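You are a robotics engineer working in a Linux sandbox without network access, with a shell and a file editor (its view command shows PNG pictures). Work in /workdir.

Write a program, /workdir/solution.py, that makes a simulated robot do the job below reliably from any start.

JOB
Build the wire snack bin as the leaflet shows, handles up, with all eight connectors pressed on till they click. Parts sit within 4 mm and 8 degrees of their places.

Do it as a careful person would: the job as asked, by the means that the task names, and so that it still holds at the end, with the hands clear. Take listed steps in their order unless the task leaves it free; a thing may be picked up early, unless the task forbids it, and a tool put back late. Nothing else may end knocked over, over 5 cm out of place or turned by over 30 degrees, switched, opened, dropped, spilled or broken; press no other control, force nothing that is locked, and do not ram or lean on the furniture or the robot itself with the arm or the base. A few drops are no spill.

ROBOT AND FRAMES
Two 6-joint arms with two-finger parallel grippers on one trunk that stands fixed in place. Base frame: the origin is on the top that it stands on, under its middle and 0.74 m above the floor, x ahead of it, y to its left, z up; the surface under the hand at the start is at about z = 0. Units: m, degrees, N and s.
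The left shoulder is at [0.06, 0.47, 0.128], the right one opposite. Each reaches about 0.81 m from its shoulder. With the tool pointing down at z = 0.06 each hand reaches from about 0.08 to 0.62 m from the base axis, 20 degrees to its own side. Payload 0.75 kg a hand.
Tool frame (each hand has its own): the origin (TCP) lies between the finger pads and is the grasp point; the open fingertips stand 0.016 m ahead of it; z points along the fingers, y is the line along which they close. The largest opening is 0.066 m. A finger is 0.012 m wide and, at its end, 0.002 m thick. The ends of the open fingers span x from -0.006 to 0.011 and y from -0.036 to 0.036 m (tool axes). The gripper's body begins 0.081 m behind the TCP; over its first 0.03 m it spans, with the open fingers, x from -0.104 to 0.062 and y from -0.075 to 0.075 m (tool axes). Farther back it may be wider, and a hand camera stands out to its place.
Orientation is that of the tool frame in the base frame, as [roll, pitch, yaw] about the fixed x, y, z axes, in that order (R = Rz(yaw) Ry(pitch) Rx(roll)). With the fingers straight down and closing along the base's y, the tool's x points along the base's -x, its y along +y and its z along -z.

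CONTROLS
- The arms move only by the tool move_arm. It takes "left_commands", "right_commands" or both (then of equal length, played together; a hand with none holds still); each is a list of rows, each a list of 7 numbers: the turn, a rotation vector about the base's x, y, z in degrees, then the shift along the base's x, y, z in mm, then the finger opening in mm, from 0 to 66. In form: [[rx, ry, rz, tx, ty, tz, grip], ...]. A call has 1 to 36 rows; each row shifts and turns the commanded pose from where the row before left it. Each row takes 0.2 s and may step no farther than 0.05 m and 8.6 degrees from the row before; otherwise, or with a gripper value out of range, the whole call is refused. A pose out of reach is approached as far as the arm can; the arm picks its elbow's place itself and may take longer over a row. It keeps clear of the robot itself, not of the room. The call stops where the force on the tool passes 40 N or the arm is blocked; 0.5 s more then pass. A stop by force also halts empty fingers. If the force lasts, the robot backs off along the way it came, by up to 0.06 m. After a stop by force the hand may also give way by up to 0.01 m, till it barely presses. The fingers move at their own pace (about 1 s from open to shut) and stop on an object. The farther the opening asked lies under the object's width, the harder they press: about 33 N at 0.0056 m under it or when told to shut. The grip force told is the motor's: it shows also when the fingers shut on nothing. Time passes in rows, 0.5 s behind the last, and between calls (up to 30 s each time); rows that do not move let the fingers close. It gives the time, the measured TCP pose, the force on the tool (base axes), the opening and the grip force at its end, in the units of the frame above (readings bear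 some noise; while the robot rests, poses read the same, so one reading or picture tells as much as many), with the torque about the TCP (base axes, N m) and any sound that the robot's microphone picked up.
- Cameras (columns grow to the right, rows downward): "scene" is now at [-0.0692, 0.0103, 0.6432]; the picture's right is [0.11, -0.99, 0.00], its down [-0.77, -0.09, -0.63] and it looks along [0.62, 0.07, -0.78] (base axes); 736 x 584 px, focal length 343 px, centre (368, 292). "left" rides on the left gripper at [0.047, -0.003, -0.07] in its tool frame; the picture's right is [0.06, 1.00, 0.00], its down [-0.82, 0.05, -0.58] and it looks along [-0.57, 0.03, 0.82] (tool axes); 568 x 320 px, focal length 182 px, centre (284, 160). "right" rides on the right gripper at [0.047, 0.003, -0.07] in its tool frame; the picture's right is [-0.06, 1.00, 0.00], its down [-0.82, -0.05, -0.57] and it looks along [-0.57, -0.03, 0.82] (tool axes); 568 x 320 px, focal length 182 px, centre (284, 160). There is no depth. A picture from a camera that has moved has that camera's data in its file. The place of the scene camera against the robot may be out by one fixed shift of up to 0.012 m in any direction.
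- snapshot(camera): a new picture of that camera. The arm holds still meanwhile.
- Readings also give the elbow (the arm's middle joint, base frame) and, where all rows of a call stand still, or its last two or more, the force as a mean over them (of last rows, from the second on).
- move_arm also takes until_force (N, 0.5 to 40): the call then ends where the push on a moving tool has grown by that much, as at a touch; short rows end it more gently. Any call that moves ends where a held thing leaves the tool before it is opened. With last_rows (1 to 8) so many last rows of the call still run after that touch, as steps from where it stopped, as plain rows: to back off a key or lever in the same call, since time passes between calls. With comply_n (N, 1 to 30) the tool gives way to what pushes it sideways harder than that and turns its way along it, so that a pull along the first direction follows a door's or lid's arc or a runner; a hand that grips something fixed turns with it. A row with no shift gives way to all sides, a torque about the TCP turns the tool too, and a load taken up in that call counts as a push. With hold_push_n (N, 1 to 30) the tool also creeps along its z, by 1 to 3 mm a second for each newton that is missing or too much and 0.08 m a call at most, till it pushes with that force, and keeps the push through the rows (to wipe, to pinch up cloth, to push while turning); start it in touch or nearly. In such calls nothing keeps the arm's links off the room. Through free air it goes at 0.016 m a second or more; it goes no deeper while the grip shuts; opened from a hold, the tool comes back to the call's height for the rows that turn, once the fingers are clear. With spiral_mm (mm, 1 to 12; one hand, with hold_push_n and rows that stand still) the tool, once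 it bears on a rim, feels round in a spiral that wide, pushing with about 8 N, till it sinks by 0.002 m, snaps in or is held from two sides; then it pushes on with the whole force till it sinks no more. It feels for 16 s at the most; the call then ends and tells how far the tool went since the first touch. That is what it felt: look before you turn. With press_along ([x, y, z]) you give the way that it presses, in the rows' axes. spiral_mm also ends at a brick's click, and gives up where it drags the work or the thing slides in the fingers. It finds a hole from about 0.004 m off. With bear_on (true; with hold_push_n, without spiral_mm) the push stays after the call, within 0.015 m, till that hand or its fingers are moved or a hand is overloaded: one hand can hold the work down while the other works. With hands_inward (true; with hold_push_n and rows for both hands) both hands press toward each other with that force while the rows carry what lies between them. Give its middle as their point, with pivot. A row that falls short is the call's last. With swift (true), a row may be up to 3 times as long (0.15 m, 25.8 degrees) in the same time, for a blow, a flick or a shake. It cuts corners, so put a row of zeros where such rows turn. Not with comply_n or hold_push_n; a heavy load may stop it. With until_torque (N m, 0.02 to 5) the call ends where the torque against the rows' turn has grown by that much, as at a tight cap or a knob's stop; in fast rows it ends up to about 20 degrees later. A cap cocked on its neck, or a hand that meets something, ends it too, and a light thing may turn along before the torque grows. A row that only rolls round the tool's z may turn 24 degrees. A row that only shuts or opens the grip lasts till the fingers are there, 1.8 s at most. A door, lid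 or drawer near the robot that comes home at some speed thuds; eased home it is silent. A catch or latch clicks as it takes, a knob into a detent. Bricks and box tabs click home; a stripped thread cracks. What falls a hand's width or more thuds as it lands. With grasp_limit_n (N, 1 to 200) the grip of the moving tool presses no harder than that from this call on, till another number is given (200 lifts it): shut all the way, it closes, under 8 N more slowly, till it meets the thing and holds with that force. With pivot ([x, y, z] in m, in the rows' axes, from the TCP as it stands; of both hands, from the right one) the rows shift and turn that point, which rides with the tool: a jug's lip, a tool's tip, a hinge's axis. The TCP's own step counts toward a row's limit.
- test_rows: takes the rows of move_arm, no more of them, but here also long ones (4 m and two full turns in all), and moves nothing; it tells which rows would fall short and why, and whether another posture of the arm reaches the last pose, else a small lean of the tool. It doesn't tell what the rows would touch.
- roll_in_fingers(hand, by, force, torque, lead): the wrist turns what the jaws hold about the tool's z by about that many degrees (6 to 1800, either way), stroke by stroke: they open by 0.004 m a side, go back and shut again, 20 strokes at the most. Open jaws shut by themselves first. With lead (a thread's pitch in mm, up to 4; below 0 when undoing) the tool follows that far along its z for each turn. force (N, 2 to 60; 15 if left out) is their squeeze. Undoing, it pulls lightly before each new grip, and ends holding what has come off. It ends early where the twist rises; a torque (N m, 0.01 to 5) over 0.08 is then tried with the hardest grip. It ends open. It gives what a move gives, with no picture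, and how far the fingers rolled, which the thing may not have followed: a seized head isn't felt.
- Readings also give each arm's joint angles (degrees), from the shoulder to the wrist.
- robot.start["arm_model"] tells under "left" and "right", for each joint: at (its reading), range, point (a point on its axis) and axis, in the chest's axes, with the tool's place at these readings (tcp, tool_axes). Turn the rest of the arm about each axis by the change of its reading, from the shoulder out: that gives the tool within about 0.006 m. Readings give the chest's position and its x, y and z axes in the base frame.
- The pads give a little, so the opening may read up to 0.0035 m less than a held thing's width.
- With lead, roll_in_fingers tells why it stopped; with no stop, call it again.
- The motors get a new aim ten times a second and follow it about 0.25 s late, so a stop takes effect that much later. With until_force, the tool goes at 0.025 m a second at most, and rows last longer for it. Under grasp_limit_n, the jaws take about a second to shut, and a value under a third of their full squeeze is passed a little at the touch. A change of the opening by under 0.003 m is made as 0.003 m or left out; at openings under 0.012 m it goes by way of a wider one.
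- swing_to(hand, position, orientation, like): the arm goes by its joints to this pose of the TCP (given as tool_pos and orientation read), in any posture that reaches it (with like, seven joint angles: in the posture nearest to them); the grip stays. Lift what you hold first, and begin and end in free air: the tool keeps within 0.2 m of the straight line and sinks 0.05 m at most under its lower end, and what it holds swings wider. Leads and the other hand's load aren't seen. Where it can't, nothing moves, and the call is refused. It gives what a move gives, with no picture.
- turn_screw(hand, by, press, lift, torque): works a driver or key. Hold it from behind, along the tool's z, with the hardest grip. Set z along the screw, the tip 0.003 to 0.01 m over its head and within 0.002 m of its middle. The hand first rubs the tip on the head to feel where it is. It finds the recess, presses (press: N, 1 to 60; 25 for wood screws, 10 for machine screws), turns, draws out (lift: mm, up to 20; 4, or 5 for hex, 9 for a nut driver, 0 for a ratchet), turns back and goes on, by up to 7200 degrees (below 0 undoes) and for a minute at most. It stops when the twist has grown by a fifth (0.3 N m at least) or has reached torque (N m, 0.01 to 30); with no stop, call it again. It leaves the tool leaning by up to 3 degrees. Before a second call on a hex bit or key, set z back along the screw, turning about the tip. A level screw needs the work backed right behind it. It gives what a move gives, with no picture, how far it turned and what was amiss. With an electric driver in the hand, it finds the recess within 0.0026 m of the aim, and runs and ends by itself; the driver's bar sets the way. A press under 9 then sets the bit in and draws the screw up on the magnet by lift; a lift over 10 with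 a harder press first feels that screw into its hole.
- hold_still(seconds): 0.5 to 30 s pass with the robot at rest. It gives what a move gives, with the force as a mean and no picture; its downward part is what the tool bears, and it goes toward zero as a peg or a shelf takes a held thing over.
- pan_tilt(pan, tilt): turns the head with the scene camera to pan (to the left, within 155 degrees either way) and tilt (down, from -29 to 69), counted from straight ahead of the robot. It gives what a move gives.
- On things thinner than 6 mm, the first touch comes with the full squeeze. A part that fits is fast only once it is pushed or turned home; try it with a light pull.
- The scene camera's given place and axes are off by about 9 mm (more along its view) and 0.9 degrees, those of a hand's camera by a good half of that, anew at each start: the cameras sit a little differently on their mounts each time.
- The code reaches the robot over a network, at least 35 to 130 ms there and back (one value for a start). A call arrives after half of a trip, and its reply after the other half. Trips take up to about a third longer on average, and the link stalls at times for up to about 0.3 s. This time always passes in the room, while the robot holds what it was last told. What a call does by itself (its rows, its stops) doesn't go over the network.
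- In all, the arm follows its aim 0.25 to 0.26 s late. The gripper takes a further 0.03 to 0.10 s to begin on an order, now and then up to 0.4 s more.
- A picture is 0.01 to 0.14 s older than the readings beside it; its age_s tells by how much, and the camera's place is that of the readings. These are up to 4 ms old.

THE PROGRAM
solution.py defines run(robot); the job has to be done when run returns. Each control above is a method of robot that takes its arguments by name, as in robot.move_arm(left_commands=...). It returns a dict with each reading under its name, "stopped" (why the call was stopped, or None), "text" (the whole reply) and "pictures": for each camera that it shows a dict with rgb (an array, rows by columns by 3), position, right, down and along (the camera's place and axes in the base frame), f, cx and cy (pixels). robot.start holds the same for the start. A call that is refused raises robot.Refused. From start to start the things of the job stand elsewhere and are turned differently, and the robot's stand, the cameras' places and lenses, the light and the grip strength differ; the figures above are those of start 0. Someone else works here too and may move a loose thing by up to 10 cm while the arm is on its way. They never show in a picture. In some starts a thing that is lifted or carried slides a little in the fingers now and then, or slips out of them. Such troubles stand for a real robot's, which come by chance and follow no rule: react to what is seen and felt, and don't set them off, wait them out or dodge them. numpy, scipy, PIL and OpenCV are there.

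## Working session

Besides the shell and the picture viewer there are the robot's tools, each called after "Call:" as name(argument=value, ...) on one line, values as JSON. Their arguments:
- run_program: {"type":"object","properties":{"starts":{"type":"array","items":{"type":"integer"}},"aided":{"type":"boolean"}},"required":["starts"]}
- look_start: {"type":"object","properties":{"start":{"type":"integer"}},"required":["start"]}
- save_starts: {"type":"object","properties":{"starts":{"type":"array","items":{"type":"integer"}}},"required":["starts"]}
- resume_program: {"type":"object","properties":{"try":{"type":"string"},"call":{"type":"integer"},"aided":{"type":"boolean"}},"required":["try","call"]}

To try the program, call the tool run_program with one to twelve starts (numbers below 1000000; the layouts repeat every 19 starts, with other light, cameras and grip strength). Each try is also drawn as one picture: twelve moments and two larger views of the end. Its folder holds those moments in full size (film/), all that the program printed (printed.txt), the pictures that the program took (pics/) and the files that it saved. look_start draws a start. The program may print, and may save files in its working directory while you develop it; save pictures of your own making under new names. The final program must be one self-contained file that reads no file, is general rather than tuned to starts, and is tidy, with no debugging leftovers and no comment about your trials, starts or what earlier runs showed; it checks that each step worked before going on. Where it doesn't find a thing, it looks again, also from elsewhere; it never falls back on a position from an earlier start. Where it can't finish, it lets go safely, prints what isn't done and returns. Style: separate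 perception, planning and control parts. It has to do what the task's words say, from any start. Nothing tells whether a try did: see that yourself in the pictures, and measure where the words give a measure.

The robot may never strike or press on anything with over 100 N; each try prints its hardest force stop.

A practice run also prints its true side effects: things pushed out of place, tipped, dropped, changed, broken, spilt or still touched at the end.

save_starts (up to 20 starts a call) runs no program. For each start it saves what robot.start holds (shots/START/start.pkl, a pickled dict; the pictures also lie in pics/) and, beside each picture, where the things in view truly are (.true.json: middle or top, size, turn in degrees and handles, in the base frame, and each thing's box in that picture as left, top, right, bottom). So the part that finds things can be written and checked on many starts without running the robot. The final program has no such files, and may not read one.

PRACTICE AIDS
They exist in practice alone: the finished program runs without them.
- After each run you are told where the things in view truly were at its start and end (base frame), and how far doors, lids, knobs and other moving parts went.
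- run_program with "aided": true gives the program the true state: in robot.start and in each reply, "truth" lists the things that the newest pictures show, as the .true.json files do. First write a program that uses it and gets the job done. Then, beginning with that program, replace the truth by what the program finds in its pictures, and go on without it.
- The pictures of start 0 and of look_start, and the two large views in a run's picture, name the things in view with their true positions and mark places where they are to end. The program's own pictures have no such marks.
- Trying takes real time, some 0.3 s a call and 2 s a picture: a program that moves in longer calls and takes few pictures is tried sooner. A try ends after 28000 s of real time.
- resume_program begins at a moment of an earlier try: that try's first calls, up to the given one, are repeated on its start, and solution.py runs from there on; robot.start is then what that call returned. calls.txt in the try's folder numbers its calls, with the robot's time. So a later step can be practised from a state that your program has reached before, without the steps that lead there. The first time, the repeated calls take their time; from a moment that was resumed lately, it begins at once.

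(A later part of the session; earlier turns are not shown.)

```bash
cd /workdir; ls -la . src dev; cat src/*.py
```

```text
.:
total 44
drwxr-xr-x  8 agent agent 4096 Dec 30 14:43 .
drwxr-xr-x 22 root  root  4096 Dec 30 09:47 ..
drwxr-xr-x  2 agent agent 4096 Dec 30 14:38 dev
drwxr-xr-x  2 agent agent 4096 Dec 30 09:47 pics
drwxr-xr-x  9 agent agent 4096 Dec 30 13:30 runs
drwxr-xr-x 21 agent agent 4096 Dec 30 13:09 shots
-rw-r--r--  1 agent agent 5454 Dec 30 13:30 solution.py
drwxr-xr-x  2 agent agent 4096 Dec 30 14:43 src
drwxr-xr-x  3 agent agent 4096 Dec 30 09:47 start0

dev:
total 40
drwxr-xr-x 2 agent agent 4096 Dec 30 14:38 .
drwxr-xr-x 8 agent agent 4096 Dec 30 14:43 ..
-rw-r--r-- 1 agent agent 1996 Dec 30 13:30 base.py
-rw-r--r-- 1 agent agent 3783 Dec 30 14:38 calib1.py
-rw-r--r-- 1 agent agent 1572 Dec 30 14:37 calib2.py
-rw-r--r-- 1 agent agent 2489 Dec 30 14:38 calib3.py
-rw-r--r-- 1 agent agent 1856 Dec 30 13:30 exp1.py
-rw-r--r-- 1 agent agent 1602 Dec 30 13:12 kin.py
-rw-r--r-- 1 agent agent  613 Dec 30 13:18 tile.py
-rw-r--r-- 1 agent agent 4055 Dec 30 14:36 vis.py

src:
total 24
drwxr-xr-x 2 agent agent 4096 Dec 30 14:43 .
drwxr-xr-x 8 agent agent 4096 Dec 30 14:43 ..
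-rw-r--r-- 1 agent agent  151 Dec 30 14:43 00_head.py
-rw-r--r-- 1 agent agent 2569 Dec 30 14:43 10_geometry.py
-rw-r--r-- 1 agent agent 6214 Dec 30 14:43 20_arm.py
"""Builds the wire snack bin."""

import cv2
import numpy as np
from scipy.optimize import least_squares
from scipy.spatial.transform import Rotation

# ---------------------------------------------------------------------------
# Geometry (metres and radians; a pose is a 4 x 4 matrix in the base frame)
# ---------------------------------------------------------------------------

DEG = np.pi / 180
UP = np.array([0.0, 0.0, 1.0])


def turn(axis, angle):
    """Rotation matrices about the x, y or z axis (0, 1, 2), for one angle or many."""
    angle = np.asarray(angle, float)
    i, j = (axis + 1) % 3, (axis + 2) % 3
    R = np.zeros(angle.shape + (3, 3))
    R[..., axis, axis] = 1
    R[..., i, i] = R[..., j, j] = np.cos(angle)
    R[..., j, i] = np.sin(angle)
    R[..., i, j] = -R[..., j, i]
    return R


def rotation(vector):
    return Rotation.from_rotvec(vector).as_matrix()


def rotvec(R):
    return Rotation.from_matrix(R).as_rotvec()


def pose(R=np.eye(3), t=(0, 0, 0)):
    R, t = np.asarray(R, float), np.asarray(t, float)
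    T = np.zeros(np.broadcast_shapes(R.shape[:-2], t.shape[:-1]) + (4, 4))
    T[..., :3, :3], T[..., :3, 3], T[..., 3, 3] = R, t, 1
    return T


def flat(x, y, yaw, z=0.0):
    """Pose of an upright thing."""
    return pose(turn(2, yaw), np.stack(np.broadcast_arrays(x, y, z), -1))


def shift(x=0.0, y=0.0, z=0.0):
    return pose(t=(x, y, z))


def inv(T):
    return np.linalg.inv(T)


def place(T, points):
    """Points (n, 3) carried by one pose or by many."""
    return points @ np.swapaxes(T[..., :3, :3], -1, -2) + T[..., None, :3, 3]


def yaw_of(T):
    return np.arctan2(T[..., 1, 0], T[..., 0, 0])


def lean_of(T):
    return np.arccos(np.clip(T[..., 2, 2], -1, 1))


def levelled(T, z=0.0):
    return flat(T[0, 3], T[1, 3], yaw_of(T), z)


def wrap(angle, period=2 * np.pi):
    return (angle + period / 2) % period - period / 2


def gap(A, B):
    """Turn (about its own origin) and shift that take pose A to pose B."""
    return np.concatenate([rotvec(B[..., :3, :3] @ np.swapaxes(A[..., :3, :3], -1, -2)),
                           B[..., :3, 3] - A[..., :3, 3]], -1)


def nudged(T, step):
    return pose(rotation(step[:3]) @ T[:3, :3], T[:3, 3] + step[3:])


def norm(v):
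    return np.linalg.norm(v, axis=-1)


def grid(*axes):
    """All combinations of the values, one row each."""
    return np.stack(np.meshgrid(*axes, indexing="ij"), -1).reshape(-1, len(axes))


def span(reach, step):
    return np.arange(-reach, reach + step / 2, step)


def pointing(heading, tilt):
    """Tool axes with the fingers down, tipped by `tilt` toward `heading`; the camera is below."""
    return turn(2, heading) @ turn(1, np.pi - np.asarray(tilt))


class Arm:
    """Kinematics of one arm: as the motors read it, and as it truly is after calibration."""

    # joint offsets (6), give under gravity (2), tilt (2) and shift (3) of its foot,
    # turn (3) and shift (3) of its camera: how large each may be
    SPREAD = np.r_[np.array([1.0, 1.0, 1.0, 3.0, 2.5, 2.0]) * DEG, [0.08 * DEG] * 2,
                   [0.5 * DEG] * 2, [0.004] * 3, [0.7 * DEG] * 3, [0.005] * 3]
    WEIGHTS = np.array([8.0, 5.0, 3.5, 6.0])  # N: upper arm, two halves of the forearm, hand
    LIVE = [0, 1, 3, 4, 5, 6]  # the readings list a joint that this arm lacks

    def __init__(self, start, side):
        model = start["arm_model"][side]
        points = np.array(model["point"])[self.LIVE] + start["chest position"]
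        self.side = side
        self.shoulder = points[1]
        up = np.sign(model["axis"][0][2])
        self.signs = np.array([up, 1, 1, up, 1, up])
        self.limits = np.sort(np.array(model["range"])[self.LIVE] * self.signs[:, None]) * DEG
        at = np.array(model["at"])[self.LIVE] * self.signs * DEG
        upper = (points[2] - points[1]) @ turn(2, at[0]) @ turn(1, at[1])
        self.upper = np.round(upper, 3) * [1, 0, 1]
        self.fore = round(norm(points[4] - points[2]), 3)
        self.hand = round(norm(np.array(model["tcp"]) + start["chest position"] - points[4]), 3)
        self.told_mount = inv(self.read_tool(start)) @ camera_pose(start["pictures"][side])
        self.errors = np.zeros(len(self.SPREAD))

    def read_tool(self, reply):
        angles = reply[self.side + "_orientation"]
        return pose(Rotation.from_euler("xyz", angles, degrees=True).as_matrix(),
                    reply[self.side + "_tool_pos"])

    def read_joints(self, reply):
        coarse = np.array(reply[self.side + "_joint angles"])[self.LIVE] * self.signs * DEG
        if abs(coarse[4]) < 10 * DEG or coarse[2] < 20 * DEG:
            return coarse
        return self.solve(self.read_tool(reply), coarse)[0]

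    def chain(self, q):
        """Ideal tool pose, and a point on and the axis of each joint."""
        q = np.asarray(q)
        waist = turn(2, q[..., 0])
        fore = waist @ turn(1, q[..., 1] + q[..., 2])
        rolled = fore @ turn(2, q[..., 3])
        R = rolled @ turn(1, q[..., 4]) @ turn(2, q[..., 5])
        elbow = self.shoulder + waist @ turn(1, q[..., 1]) @ self.upper
        wrist = elbow + self.fore * fore[..., 2]
        root = np.broadcast_to(self.shoulder, elbow.shape)
        points = np.stack([root, root, elbow, wrist, wrist, wrist], -2)
        axes = np.stack([waist[..., 2], waist[..., 1], waist[..., 1], fore[..., 2],
                         rolled[..., 1], R[..., 2]], -2)
        return pose(R, wrist + self.hand * R[..., 2]), points, axes

    def solve(self, T, near=None):
        """Ideal joint angles for tool poses, and by how much (rad) they stay inside the limits."""
        d = T[..., :3, 3] - self.hand * T[..., :3, 2] - self.shoulder
        a, b, far = norm(self.upper), self.fore, norm(d)
        crook = np.arctan2(self.upper[0], self.upper[2])
        cosine = (far ** 2 - a * a - b * b) / (2 * a * b)
        bend = np.arccos(np.clip(cosine, -1, 1))
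        q0 = np.arctan2(d[..., 1], d[..., 0])
        q1 = (np.arctan2(norm(d[..., :2]), d[..., 2]) - crook
              - np.arctan2(b * np.sin(bend), a + b * np.cos(bend)))
        q2 = bend + crook
        W = np.swapaxes(turn(2, q0) @ turn(1, q1 + q2), -1, -2) @ T[..., :3, :3]
        q = np.stack([q0, q1, q2, np.arctan2(W[..., 1, 2], W[..., 0, 2]),
                      np.arccos(np.clip(W[..., 2, 2], -1, 1)),
                      np.arctan2(W[..., 2, 1], -W[..., 2, 0])], -1)
        if near is not None:
            q = near + wrap(q - near)
        room = np.minimum(q - self.limits[:, 0], self.limits[:, 1] - q).min(-1)
        stretch = np.where(cosine > 1, 1 - cosine, bend) - 8 * DEG
        return q, np.minimum(room, np.minimum(stretch, q[..., 4] - 10 * DEG))

    def jacobian(self, q, point):
        """Turn and shift of a point that rides on the tool, for each joint (6 x 6)."""
        _, points, axes = self.chain(q)
        return np.c_[axes, np.cross(axes, point - points)].T

    def gravity(self, q):
        """Torque of the arm's own weight on its shoulder and elbow."""
        T, points, axes = self.chain(q)
        root, elbow, wrist = points[..., 1, :], points[..., 2, :], points[..., 3, :]
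        centres = np.stack([0.3 * root + 0.7 * elbow, 0.7 * elbow + 0.3 * wrist,
                            0.2 * elbow + 0.8 * wrist, 0.55 * wrist + 0.45 * T[..., :3, 3]], -2)
        out = (centres * np.cross(axes[..., 1, :], UP)[..., None, :]).sum(-1)
        outs = (points[..., 1:3, :] * np.cross(axes[..., 1, :], UP)[..., None, :]).sum(-1)
        return np.stack([(out - outs[..., :1]) @ self.WEIGHTS,
                         (out - outs[..., 1:])[..., 1:] @ self.WEIGHTS[1:]], -1)

    def _bent(self, q, errors):
        bent = np.zeros(np.shape(q)) + errors[:6]
        bent[..., 1:3] += errors[6:8] * (self.gravity(q) - [6.0, 3.0])
        return bent

    def _footing(self, errors):
        R = turn(0, errors[8]) @ turn(1, errors[9])
        return pose(R, self.shoulder - R @ self.shoulder + errors[10:13])

    def tool(self, q, errors=None):
        """True tool pose at these readings."""
        errors = self.errors if errors is None else errors
        return self._footing(errors) @ self.chain(q + self._bent(q, errors))[0]

    def mount(self, errors=None):
        """True camera pose in the tool frame."""
        return nudged(self.told_mount, (self.errors if errors is None else errors)[13:])

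    def joints(self, T, near=None):
        """Readings that put the true tool at T, and their room to the limits."""
        q, room = self.solve(inv(self._footing(self.errors)) @ T, near)
        q = q - self._bent(q, self.errors)
        inside = np.minimum(q - self.limits[:, 0], self.limits[:, 1] - q).min(-1)
        return q, np.minimum(room, np.minimum(inside, q[..., 2] - 20 * DEG))


def camera_pose(picture):
    axes = np.array([picture["right"], picture["down"], picture["along"]]).T
    return pose(Rotation.from_matrix(axes).as_matrix(), picture["position"])
```

```bash
cd /workdir; cat dev/vis.py; cat dev/base.py; cat dev/calib1.py; cat dev/calib3.py; cat dev/tile.py
```

```text
import cv2, numpy as np
from kin import *
class View:
    def __init__(s,pic,mask=None):
        s.rgb=pic['rgb']; s.f=pic['f']; s.c=np.array([pic['cx']-0.5,pic['cy']-0.5])
        s.R=Rot.from_matrix(np.array([pic['right'],pic['down'],pic['along']]).T).as_matrix(); s.t=np.array(pic['position'],float)
        s.g=s.rgb.astype(np.float32)@np.float32([0.5,0.4,0.1]); s.h,s.w=s.g.shape
        s.mask=np.zeros(s.g.shape,bool) if mask is None else mask
    def proj(s,P):
        X=(P-s.t)@s.R; z=np.maximum(X[...,2],1e-3)
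        return s.c+s.f*X[...,:2]/z[...,None],z
    def ray(s,uv):
        uv=np.asarray(uv,float)
        return np.concatenate([(uv-s.c)/s.f,np.ones(uv.shape[:-1]+(1,))],-1)@s.R.T
    def at_height(s,uv,z):
        d=s.ray(uv); return s.t+d*((z-s.t[2])/d[...,2])[...,None]
    def sample(s,img,uv):
        sh=uv.shape[:-1]; m=uv.reshape(sh[0],-1,2).astype(np.float32)
        return cv2.remap(img,m[...,0],m[...,1],cv2.INTER_LINEAR,borderMode=cv2.BORDER_REPLICATE).reshape(sh)
    def free(s,uv,m=2):
        u=np.rint(uv).astype(int); ok=(u[...,0]>=m)&(u[...,0]<s.w-m)&(u[...,1]>=m)&(u[...,1]<s.h-m)
        return ok&~s.mask[np.clip(u[...,1],0,s.h-1),np.clip(u[...,0],0,s.w-1)]
def wire(a,b,r,step=0.005):
    a,b=np.array(a,float),np.array(b,float); n=max(2,int(np.linalg.norm(b-a)/step))
    P=a+(b-a)*((np.arange(n)+.5)/n)[:,None]; T=np.tile((b-a)/np.linalg.norm(b-a),(n,1))
    return np.c_[P,T,np.zeros((n,3)),np.full(n,r)]
def outline(eye,c,r,z0,z1,n=40):
    a=np.arange(n)*2*np.pi/n; D=np.c_[np.cos(a),np.sin(a),0*a]; T=np.c_[-D[:,1],D[:,0],0*a]
    P=np.r_[c,0]+r*D; facing=((eye-P)*D).sum(1)>0; P[:,2]=np.where(facing,z0,z1)
    return np.c_[P,T,D,np.zeros(n)]
def measure(v,F,reach):
    """F rows: point, tangent, outward (0 for wires), radius. -> normal, found position, weight"""
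    uv,z=v.proj(F[:,:3]); t=v.proj(F[:,:3]+1e-4*F[:,3:6])[0]-uv; t/=np.linalg.norm(t,axis=1)[:,None]+1e-12
    n=np.c_[-t[:,1],t[:,0]]; o=v.proj(F[:,:3]+1e-4*F[:,6:9])[0]-uv
    n*=np.where((o*n).sum(1)<0,-1,1)[:,None]
    s=np.arange(-reach,reach+.01,.5); ridge=F[:,9]>0
    w=np.where(ridge,np.maximum(F[:,9]*v.f/z,0.5),0)
    base=uv[:,None]+s[None,:,None]*n[:,None]
    def at(off): return sum(v.sample(v.g,base+(off[:,None]*n+k*t)[:,None]) for k in(-1,0,1))/3
    d=np.where(ridge,w+1.2,0.8); A,B=at(-d),at(d)
    C=(at(-0.6*w)+at(0.6*w))/2
    resp=np.where(ridge[:,None],((A+B)/2-C-0.25*np.abs(A-B))/((A+B)/2+10),(B-A)/(np.max(B,axis=1,keepdims=True)+10))
    k=np.argmax((resp*np.exp(-0.25*(s/reach)**2))[:,1:-1],1)+1; i=np.arange(len(F))
    a,b,c=resp[i,k-1],resp[i,k],resp[i,k+1]; den=a-2*b+c
    off=s[k]+0.5*np.clip(0.5*(a-c)/np.where(den<-1e-6,den,-1e-6),-1,1)
    found=uv+off[:,None]*n
    vis=v.free(uv)&v.free(found)&(z>0.015)
    wt=np.clip((b-0.04)/0.15,0,1)*(b>=a)*(b>=c)*vis
    return n,found,wt,vis,off
def fit(views,model,R,t,reaches=(4,3,2,2),info=None):
    R0,t0=R,t
    info=np.diag([1/0.1**2]*3+[1/0.03**2]*3) if info is None else info
    for reach in reaches:
        data=[]
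        for v in views:
            F=model((v.t-t)@R); W=np.c_[F[:,:3]@R.T+t,F[:,3:6]@R.T,F[:,6:9]@R.T,F[:,9]]
            data.append((v,F[:,:3],*measure(v,W,reach)))
        for it in range(3):
            H=info.copy(); g=-info@np.r_[lg(R@R0.T),t-t0]; E=[]
            for v,P,n,found,wt,vis,_ in data:
                Q=P@R.T; uv,z=v.proj(Q+t); e=((found-uv)*n).sum(1)
                J3=(np.c_[n*v.f,-(n*(uv-v.c)).sum(1)]/z[:,None])@v.R.T
                J=np.c_[np.cross(Q,J3),J3]; w=wt/(1+(e/(0.15*reach*(2 if it==0 else 1)))**2)
                H+=(J*w[:,None]).T@J; g+=J.T@(w*e); E.append(np.c_[e,wt,vis])
            d=np.linalg.solve(H,g); R=rv(d[:3])@R; t=t+d[3:]
    return R,t,H,np.vstack(E)
def draw(v,F,s=2,img=None,col=(0,255,0),box=None):
    if img is None: img=cv2.resize(v.rgb,None,fx=s,fy=s,interpolation=cv2.INTER_CUBIC)
    uv,z=v.proj(F[:,:3])
    for u in (uv[z>0.01]+.5)*s-.5:
        if abs(u).max()<1e4: cv2.circle(img,(int(round(u[0]*8)),int(round(u[1]*8))),6,col,-1,cv2.LINE_AA,3)
    return img
import pickle
HAND_PTS=np.array([[x,y,z] for x in(-0.104,-0.02,0.062) for y in(-0.075,0,0.075) for z in(-0.081,-0.13)]+[[0,y,0.016] for y in(-0.036,0.036)]+[[0,y,-0.04] for y in(-0.06,0.06)])
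def tool(head,tilt): return Rz(head)@Ry(-tilt)@DOWN
class Bot:
    def __init__(s, robot):
        s.r=robot; s.last=robot.start; s.arm={k:Arm(robot.start,k) for k in ('left','right')}
        s.cmd={k:s.pose(k) for k in s.arm}; s.grip={k:66. for k in s.arm}
        s.log=[('start',None,None,robot.start)]; s.verbose=False
    def pose(s,k): return np.array(s.last[k+'_tool_pos']),rpy2R(s.last[k+'_orientation'])
    def q(s,k): return np.array(s.last[k+'_joint angles'])[[0,1,3,4,5,6]]
    def rows(s,k,p,R,g=None,step=0.04,turn=7.):
        p0,R0=s.cmd[k]; d=np.array(p)-p0; w=np.degrees(lg(R@R0.T))
        n=max(1,int(np.ceil(max(np.linalg.norm(d)/step,np.linalg.norm(w)/turn))))
        if g is not None: s.grip[k]=g
        s.cmd[k]=(np.array(p,float),R)
        return [[*(w/n),*(d*1000/n),s.grip[k]] for _ in range(n)]
    def send(s,k,rows,**kw):
        for i in range(0,len(rows),36):
            s.last=s.r.move_arm(**{k+'_commands':[[float(x) for x in r] for r in rows[i:i+36]]},**kw)
            s.log.append(('move',k,s.cmd[k],s.last))
        a,B=s.pose(k); p,R=s.cmd[k]
        if s.verbose or s.last['stopped']: print('go',k,np.round(p,4),'err',np.round((a-p)*1000,1),np.round(np.degrees(lg(B@R.T)),1),'F',s.last[k+'_ft_force'],'w',s.last[k+'_width'],s.last['stopped'])
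        return s.last
    def go(s,k,p,R,g=None,step=0.04,turn=7.,**kw):
        return s.send(k,s.rows(k,p,R,g,step,turn),**kw)
    def goq(s,k,q):
        A=s.arm[k]; q0,_=A.ik(*s.cmd[k],s.q(k)); n=int(np.abs(q-q0).max()/5)+1; rows=[]
        for i in range(1,n+1): rows+=s.rows(k,*A.fk(q0+(q-q0)*i/n))
        return s.send(k,rows+[[0,0,0,0,0,0,s.grip[k]]])
    def snap(s,c):
        r=s.r.snapshot(camera=c); s.log.append(('snap',c,s.last,r)); return r
    def save(s): pickle.dump(s.log,open('log.pkl','wb'))
import sys; sys.path.insert(0,'/workdir/dev')
from vis import *
import pickle,json
np.set_printoptions(precision=3,suppress=True,linewidth=200)
CORN=np.array([[.11,-.075],[.11,.075],[-.11,.075],[-.11,-.075]])
G=dict(ax=.10775,ay=.07265,zf=.0018,px=.0144,py=.0146,zx=.0023,zy=.0023,hd=.004,rd=.018)
def floor_model(eye,grid=True,G=G):
    F=[]
    for c in CORN:
        o=outline(eye,c,G['rd'],0,G['hd']); F.append(o[(np.abs(o[:,:2])>np.abs(c)+.002).any(1)])
    for s in(-1,1): F+=[wire([-.088,s*G['ay'],G['zf']],[.088,s*G['ay'],G['zf']],.002),wire([s*G['ax'],-.053,G['zf']],[s*G['ax'],.053,G['zf']],.002)]
    if grid:
        for i in range(14):
            for j in range(10): F.append(np.array([[(i-6.5)*G['px'],(j-4.5)*G['py'],G['zx'],0,1,0,0,0,0,.0007]]))
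        for i in range(15):
            for j in range(9): F.append(np.array([[(i-7)*G['px'],(j-4)*G['py'],G['zy'],1,0,0,0,0,0,.0007]]))
    F=np.vstack(F)
    return F[np.linalg.norm(np.abs(F[:,:2])-CORN[1],axis=1)>.0175]
def coarse(v,R,t):
    g=cv2.GaussianBlur(v.g,(0,0),1.); bg=cv2.morphologyEx(g,cv2.MORPH_CLOSE,np.ones((9,9)))
    ridge=cv2.GaussianBlur((bg-g)/(bg+10),(0,0),1.5); ridge[v.mask]=0
    dark=cv2.GaussianBlur(np.clip((130-g)/60,-1,1),(0,0),1.5); dark[v.mask]=0
    a=np.arange(16)*np.pi/8; ring=np.c_[np.cos(a),np.sin(a)]
    ins=np.vstack([c+.014*ring for c in CORN]); out=np.vstack([c+.024*ring for c in CORN]); out=out[(np.abs(out)>CORN[1]+.002).any(1)]
    F=floor_model(np.array([0,0,1.]),False); fr=F[F[:,9]>0][:,:2]; fo=fr+np.where(np.abs(fr)>=[.107,.072],np.sign(fr)*.008,0)
    best=(-1e9,)
    def pr(P,R,t): return v.proj(np.c_[P,np.full(len(P),.003)]@R.T+t)[0]
    sh=np.stack(np.meshgrid(np.arange(-36,37,2),np.arange(-36,37,2)),-1).reshape(-1,1,2)
    for roll in(-4,-2,0,2,4):
      for sc in(-.012,0,.012):
        R1=Rz(roll)@R; t1=t+[0,0,sc]
        def S(img,P):
            uv=pr(P,R1,t1)+sh; return (v.sample(img,uv)*v.free(uv)).sum(1)
        s=S(dark,ins)-S(dark,out)+4*(S(ridge,fr)-S(ridge,fo)); k=s.argmax()
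        if s[k]>best[0]: best=(s[k],R1,t1,sh[k,0])
    _,R1,t1,d=best; P=np.c_[np.vstack([ins,fr]),np.full(len(ins)+len(fr),.003)]
    uv=v.proj(P@R1.T+t1)[0]+d; ok=v.free(uv)
    r=least_squares(lambda x:np.r_[(v.proj(P[ok]@(rv(x[:3])@R1).T+t1+x[3:])[0]-uv[ok]).ravel(),x[:3]*50,x[3:]*100],np.zeros(6)).x
    return rv(r[:3])@R1,t1+r[3:]
def load(run):
    L=pickle.load(open(f'/workdir/runs/{run}/log.pkl','rb')); out={}
    for k in('left','right'):
        S=[e for e in L if e[0]=='snap' and e[1]==k]
        mx=np.percentile([e[3]['pictures'][k]['rgb'][...,0] for e in S],85,axis=0); mask=cv2.dilate(cv2.morphologyEx((mx<130).astype('uint8'),cv2.MORPH_OPEN,np.ones((3,3))),np.ones((5,5)))>0
        out[k]=[(View(e[3]['pictures'][k],mask),e) for e in S]
    return L,out
if __name__=='__main__':
  for run in sys.argv[1:]:
    L,D=load(run); res={}
    for k in D:
        ims=[]; res[k]=[]
        for v,e in D[k]:
            tr=[t for t in e[3]['truth'] if 'floor' in t['name']]
            if not tr: continue
            R0=Rz(tr[0]['yaw']); t0=np.r_[tr[0]['centre'][:2],0]
            R,t=coarse(v,R0,t0)
            R,t,H,E=fit([v],lambda e:floor_model(e,False),R,t,(6,4,3))
            R,t,H,E=fit([v],floor_model,R,t,(2,2,1.5))
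            good=(E[:,1]>.3)&(abs(E[:,0])<.6); fr=good.sum()/max(E[:,2].sum(),1)
            print(k,'rot',np.degrees(lg(R@R0.T)),'t',(t-t0)*1000,'n',good.sum(),'frac %.2f'%fr,'med %.2f'%np.median(abs(E[good,0])))
            res[k].append(dict(R=R,t=t,H=H,R0=R0,t0=t0,v=v,e=e,fr=fr,n=good.sum()))
            F=floor_model((v.t-t)@R); F[:,:3]=F[:,:3]@R.T+t; ims.append(draw(v,F,1))
        from tile import tile; tile(ims[:12],f'/tmp/{k}.png',3,1)
    pickle.dump((L[0][3],res),open(f'/workdir/runs/{run}/fits.pkl','wb'))
from calib1 import *
MASS=[0,0.8,0.5,0.35,0.1,0.5]
def grav(A,q):
    p,R,pts,axs=A.fk(q,True)
    com=[pts[0],pts[1]*.3+pts[2]*.7,(pts[2]+pts[3])/2,(pts[3]+pts[4])/2,(pts[4]+pts[5])/2,p+R@[-0.01,0,-0.11]]
    return np.array([sum(np.cross(com[i]-pts[j],[0,0,-9.81*MASS[i]])@axs[j] for i in range(j,6)) for j in range(6)])
for run in('006_start0','006_start8'):
  st,res=pickle.load(open(f'/workdir/runs/{run}/fits.pkl','rb'))
  for k in res:
    A=Arm(st,k); D=[]
    for r in res[k]:
        if r['fr']<.7 or r['n']<250: continue
        last=r['e'][2]; p=np.array(last[k+'_tool_pos']); R=rpy2R(last[k+'_orientation']); v=r['v']
        q=np.array(last[k+'_joint angles'])[[0,1,3,4,5,6]]
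        D.append(dict(r,p=p,Rt=R,q=q,mR=R.T@v.R,mt=R.T@(v.t-p)))
    mR=Rot.from_matrix([d['mR'] for d in D]).mean().as_matrix(); mt=np.mean([d['mt'] for d in D],0)
    print(run,k,len(D),'mount',mt*1000,'sd',np.std([d['mt'] for d in D],0)*1000,np.degrees(np.std([lg(d['mR']@mR.T) for d in D],0)),mR.T.round(4).tolist())
    for d in D:
        v=d['v']; Rt=v.R@mR.T; d['q'],_=A.ik(v.t-Rt@mt,Rt,d['q']); d['tau']=grav(A,d['q']); d['L']=np.linalg.cholesky(d['H']).T
    groups=sorted({tuple(d['t0']) for d in D})
    def resid(x,use,full=False):
        x=x*use; out=[]
        for d in D:
            v=d['v']; p,R=A.fk(d['q']+x[:6]+x[6:12]*d['tau']+x[12:18]*np.tanh(d['tau']/0.05))
            Rb=rv(np.radians(x[24:27])); p=Rb@(p-A.pt[1])+A.pt[1]+x[27:30]/1000; R=Rb@R
            ct=p+R@(mt+x[18:21]/1000); cR=R@rv(np.radians(x[21:24]))@mR
            g=30+3*groups.index(tuple(d['t0'])); R0=Rz(x[g])@d['R0']; t0=d['t0']+[x[g+1]/1000,x[g+2]/1000,0]
            Rp=v.R@cR.T@R0; tp=v.R@cR.T@(t0-ct)+v.t
            e=np.r_[lg(Rp@d['R'].T),tp-d['t']]
            out.append(np.r_[np.degrees(e[:3]),e[3:]*1000])
        out=np.array(out)
        if full: return out
        return np.r_[(out/[.1,.1,.1,.4,.4,.4]).ravel(),x/np.r_[[2]*6,[1]*6,[1]*6,[5]*3,[2]*3,[1]*3,[5]*3,[.3,.3,.3]*2]]
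    for name,idx in[('offs+mount',[*range(6),*range(18,24)]),('+compl',[*range(12),*range(18,24)]),('+backl',range(24)),('+base',range(30))]:
        use=np.zeros(36); use[list(idx)]=1; use[30:]=1
        x=least_squares(resid,np.zeros(36),args=(use,),max_nfev=8).x*use
        print('  ',name,'rms',resid(x,use,True).std(0))
        if name in('+backl','+base'): print('      offs',x[:6],'compl',x[6:12],'backl',x[12:18],'\n      mount',x[18:24],'base',x[24:30],x[30:])
print(np.array([d['tau'] for d in D])[:5])
import sys
from PIL import Image
def tile(files,out,cols=2,scale=1.5,crop=None):
    ims=[Image.open(f).convert('RGB') if isinstance(f,str) else Image.fromarray(f) for f in files]
    if crop: ims=[i.crop(crop) for i in ims]
    ims=[i.resize((int(i.width*scale),int(i.height*scale)),Image.LANCZOS) for i in ims]
    w=max(i.width for i in ims);h=max(i.height for i in ims)
    W=Image.new('RGB',(w*cols,h*((len(ims)+cols-1)//cols)))
    for k,i in enumerate(ims): W.paste(i,(w*(k%cols),h*(k//cols)))
    W.save(out)
if __name__=='__main__':
    tile(sys.argv[4:],sys.argv[1],int(sys.argv[2]),float(sys.argv[3]))
```

View /workdir/start0/pics/000_scene.png

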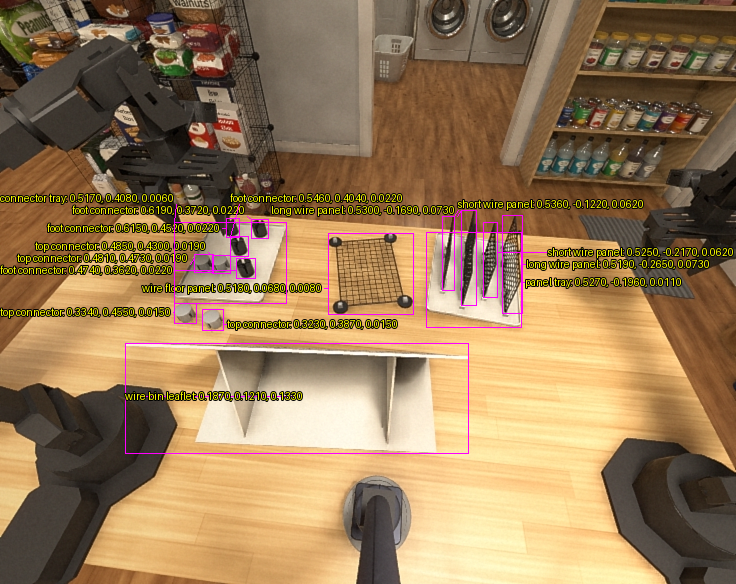

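```bash
cd /workdir; ls runs/* | head -80; ls runs/002_start0/pics; cat shots/0/pics/*scene*.true.json | head -c 3000; cat dev/exp1.py
```

```text
runs/002_start0:
calls.txt
film
film.png
log.pkl
pics
printed.txt
solution.py

runs/003_start0:
calls.txt
film
film.png
log.pkl
pics
printed.txt
solution.py

runs/004_start0:
calls.txt
film
film.png
log.pkl
pics
printed.txt
solution.py

runs/005_start0:
calls.txt
film
film.png
hyst.pkl
log.pkl
pics
printed.txt
solution.py

runs/006_start0:
calls.txt
film
film.png
fits.pkl
log.pkl
pics
printed.txt
solution.py

runs/006_start2:
pics
printed.txt
solution.py

runs/006_start8:
calls.txt
film
film.png
fits.pkl
log.pkl
pics
printed.txt
solution.py
000_left.json
000_left.png
000_right.json
000_right.png
000_scene.json
000_scene.png
003_left.json
003_left.png
005_left.json
005_left.png
007_left.json
007_left.png
010_left.json
010_left.png
012_left.json
012_left.png
014_left.json
014_left.png
016_left.json
016_left.png
020_left.json
020_left.png
022_left.json
022_left.png
024_left.json
024_left.png
026_left.json
026_left.png
029_left.json
029_left.png
031_left.json
031_left.png
033_left.json
033_left.png
035_left.json
035_left.png
039_right.json
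039_right.png
041_right.json
041_right.png
044_right.json
044_right.png
049_right.json
049_right.png
050_scene.json
050_scene.png
{"time_s": 0.0, "things": [{"name": "wire floor panel", "centre": [0.518, 0.068, 0.008], "size": [0.256, 0.186, 0.016], "yaw": -168.0, "tilt": 0, "foot_top_z": [0.0, 0.016], "box": [328, 233, 413, 314]}, {"name": "long wire panel", "centre": [0.519, -0.265, 0.073], "size": [0.214, 0.004, 0.138], "yaw": 173.0, "tilt": 2, "foot_top_z": [0.004, 0.142], "box": [502, 215, 522, 313]}, {"name": "short wire panel", "centre": [0.525, -0.217, 0.062], "size": [0.144, 0.004, 0.115], "yaw": 173.0, "tilt": 2, "foot_top_z": [0.004, 0.119], "box": [483, 222, 497, 297]}, {"name": "long wire panel", "centre": [0.53, -0.169, 0.073], "size": [0.214, 0.004, 0.138], "yaw": 173.0, "tilt": 2, "foot_top_z": [0.004, 0.142], "box": [461, 210, 476, 305]}, {"name": "short wire panel", "centre": [0.536, -0.122, 0.062], "size": [0.144, 0.004, 0.115], "yaw": 173.0, "tilt": 2, "foot_top_z": [0.004, 0.119], "box": [442, 216, 454, 290]}, {"name": "foot connector", "centre": [0.619, 0.372, 0.022], "size": [0.036, 0.036, 0.035], "yaw": 92.0, "tilt": 0, "foot_top_z": [0.004, 0.039], "box": [251, 219, 268, 238]}, {"name": "top connector", "centre": [0.323, 0.387, 0.015], "size": [0.036, 0.036, 0.03], "yaw": -87.0, "tilt": 0, "foot_top_z": [0.0, 0.03], "box": [202, 309, 223, 330]}, {"name": "foot connector", "centre": [0.615, 0.452, 0.022], "size": [0.036, 0.036, 0.035], "yaw": 92.0, "tilt": 0, "foot_top_z": [0.004, 0.039], "box": [226, 218, 239, 237]}, {"name": "top connector", "centre": [0.485, 0.43, 0.019], "size": [0.036, 0.036, 0.03], "yaw": 70.0, "tilt": 0, "foot_top_z": [0.004, 0.034], "box": [212, 255, 230, 273]}, {"name": "foot connector", "centre": [0.474, 0.362, 0.022], "size":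 [0.036, 0.036, 0.035], "yaw": -59.0, "tilt": 0, "foot_top_z": [0.004, 0.039], "box": [236, 258, 255, 278]}, {"name": "top connector", "centre": [0.334, 0.455, 0.015], "size": [0.036, 0.036, 0.03], "yaw": 159.0, "tilt": 0, "foot_top_z": [0.0, 0.03], "box": [174, 303, 196, 323]}, {"name": "foot connector", "centre": [0.546, 0.404, 0.022], "size": [0.036, 0.036, 0.035], "yaw": 14.0, "tilt": 0, "foot_top_z": [0.004, 0.039], "box": [230, 236, 248, 256]}, {"name": "top connector", "centre": [0.481, 0.473, 0.019], "size": [0.036, 0.036, 0.03], "yaw": -105.0, "tilt": 0, "foot_top_z": [0.004, 0.034], "box": [194, 254, 213, 272]}, {"name": "wire bin leaflet", "centre": [0.187, 0.121, 0.133], "size": [0.42, 0.193, 0.265], "yaw": 94.0, "tilt": 0, "foot_top_z": [0.0, 0.265], "box": [125, 343, 468, 453]}, {"name": "panel tray", "centre": [0.527, -0.196, 0.011], "size": [0.21, 0.27, 0.022], "yaw": 83.0, "tilt": 0, "foot_top_z": [0.0, 0.022], "box": [426, 232, 521, 327]}, {"name": "connector tray", "centre": [0.517, 0.408, 0.006], "size": [0.21, 0.27, 0.011], "yaw": 92.0, "tilt": 0, "foot_top_z": [0.0, 0.011], "box": [174, 222, 286, 303]}]}def run(robot):
    b=Bot(robot); rng=np.random.default_rng(1)
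    T=robot.start['truth']
    fl=[t for t in T if t['name']=='wire floor panel'][0]; c=np.array(fl['centre'])
    pan=[t for t in T if 'wire panel' in t['name']]
    home={'left':np.array([0,-10,85,0,100,0.]),'right':np.array([0,-10,85,0,100,0.])}
    for k in home:
        p,R=b.pose(k); b.go(k,[p[0]+0.03,p[1],0.3],R); b.goq(k,home[k])
    b.snap('scene')
    def clear(A,q):
        p,R,pts,_=A.fk(q,True); P=np.vstack([p+HAND_PTS@R.T,np.linspace(pts[2],pts[4],8)-[0,0,0.04]])
        if P[:,2].min()<0.05: return False
        if np.any((P[:,1]<0.36)&(P[:,1]>-0.25)&(P[:,2]<0.3)&(P[:,0]<0.335-0.5*P[:,2])): return False
        for t in pan:
            L=(P-t['centre'])@Rz(t['yaw'])
            if np.any((np.abs(L[:,0])<0.14)&(np.abs(L[:,1])<0.04)&(P[:,2]<0.18)): return False
        return True
    for k in home:
        A=b.arm[k]; sh=A.pt[1]; rad=np.degrees(np.arctan2(c[1]-sh[1],c[0]-sh[0])); n=0
        q=b.q(k); q[0]=abs(rad); b.goq(k,q)
        while n<22:
            R=tool(rad+rng.uniform(-70,70),rng.uniform(-10,42))@Rz(rng.uniform(-1,1)*(90 if n%3==2 else 0))
            cam_dir=R@np.array([-0.57,0,0.82]); dn=R@np.array([-0.82,0,-0.57])
            d=cam_dir+dn*rng.uniform(-0.5,0.1)
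            if d[2]>-0.4: continue
            h=rng.uniform(0.11,0.3); cam=c+rng.uniform(-0.03,0.03,3)*[1,1,0]+d/d[2]*h
            p=cam-R@np.array([0.047,0,-0.07])
            q,e=A.ik(p,R,np.array([abs(rad),30,70,0,60,0.]))
            if e>0.1 or q[2]<25 or q[4]<15: continue
            q0=b.q(k)
            if not all(clear(A,q0+(q-q0)*a) for a in np.linspace(0.1,1,10)): continue
            b.goq(k,q); b.snap(k); n+=1
        p,R=b.pose(k); u=(sh-p)*[1,1,0]; b.go(k,np.r_[(p+0.1*u)[:2],0.24],R)
        q=home[k].copy(); q[0]=30; b.goq(k,q); b.goq(k,home[k])
    b.save()
```

```bash
cd /workdir; P=runs/002_start0/pics; python dev/tile.py /tmp/a.png 3 1 $P/003_left.png $P/005_left.png $P/007_left.png $P/010_left.png $P/012_left.png $P/014_left.png $P/016_left.png $P/020_left.png $P/022_left.png $P/024_left.png $P/026_left.png $P/029_left.png;  python dev/tile.py /tmp/b.png 3 1 $P/031_left.png $P/033_left.png $P/035_left.png $P/039_right.png $P/041_right.png $P/044_right.png $P/049_right.png
```

```text
(no output)
```

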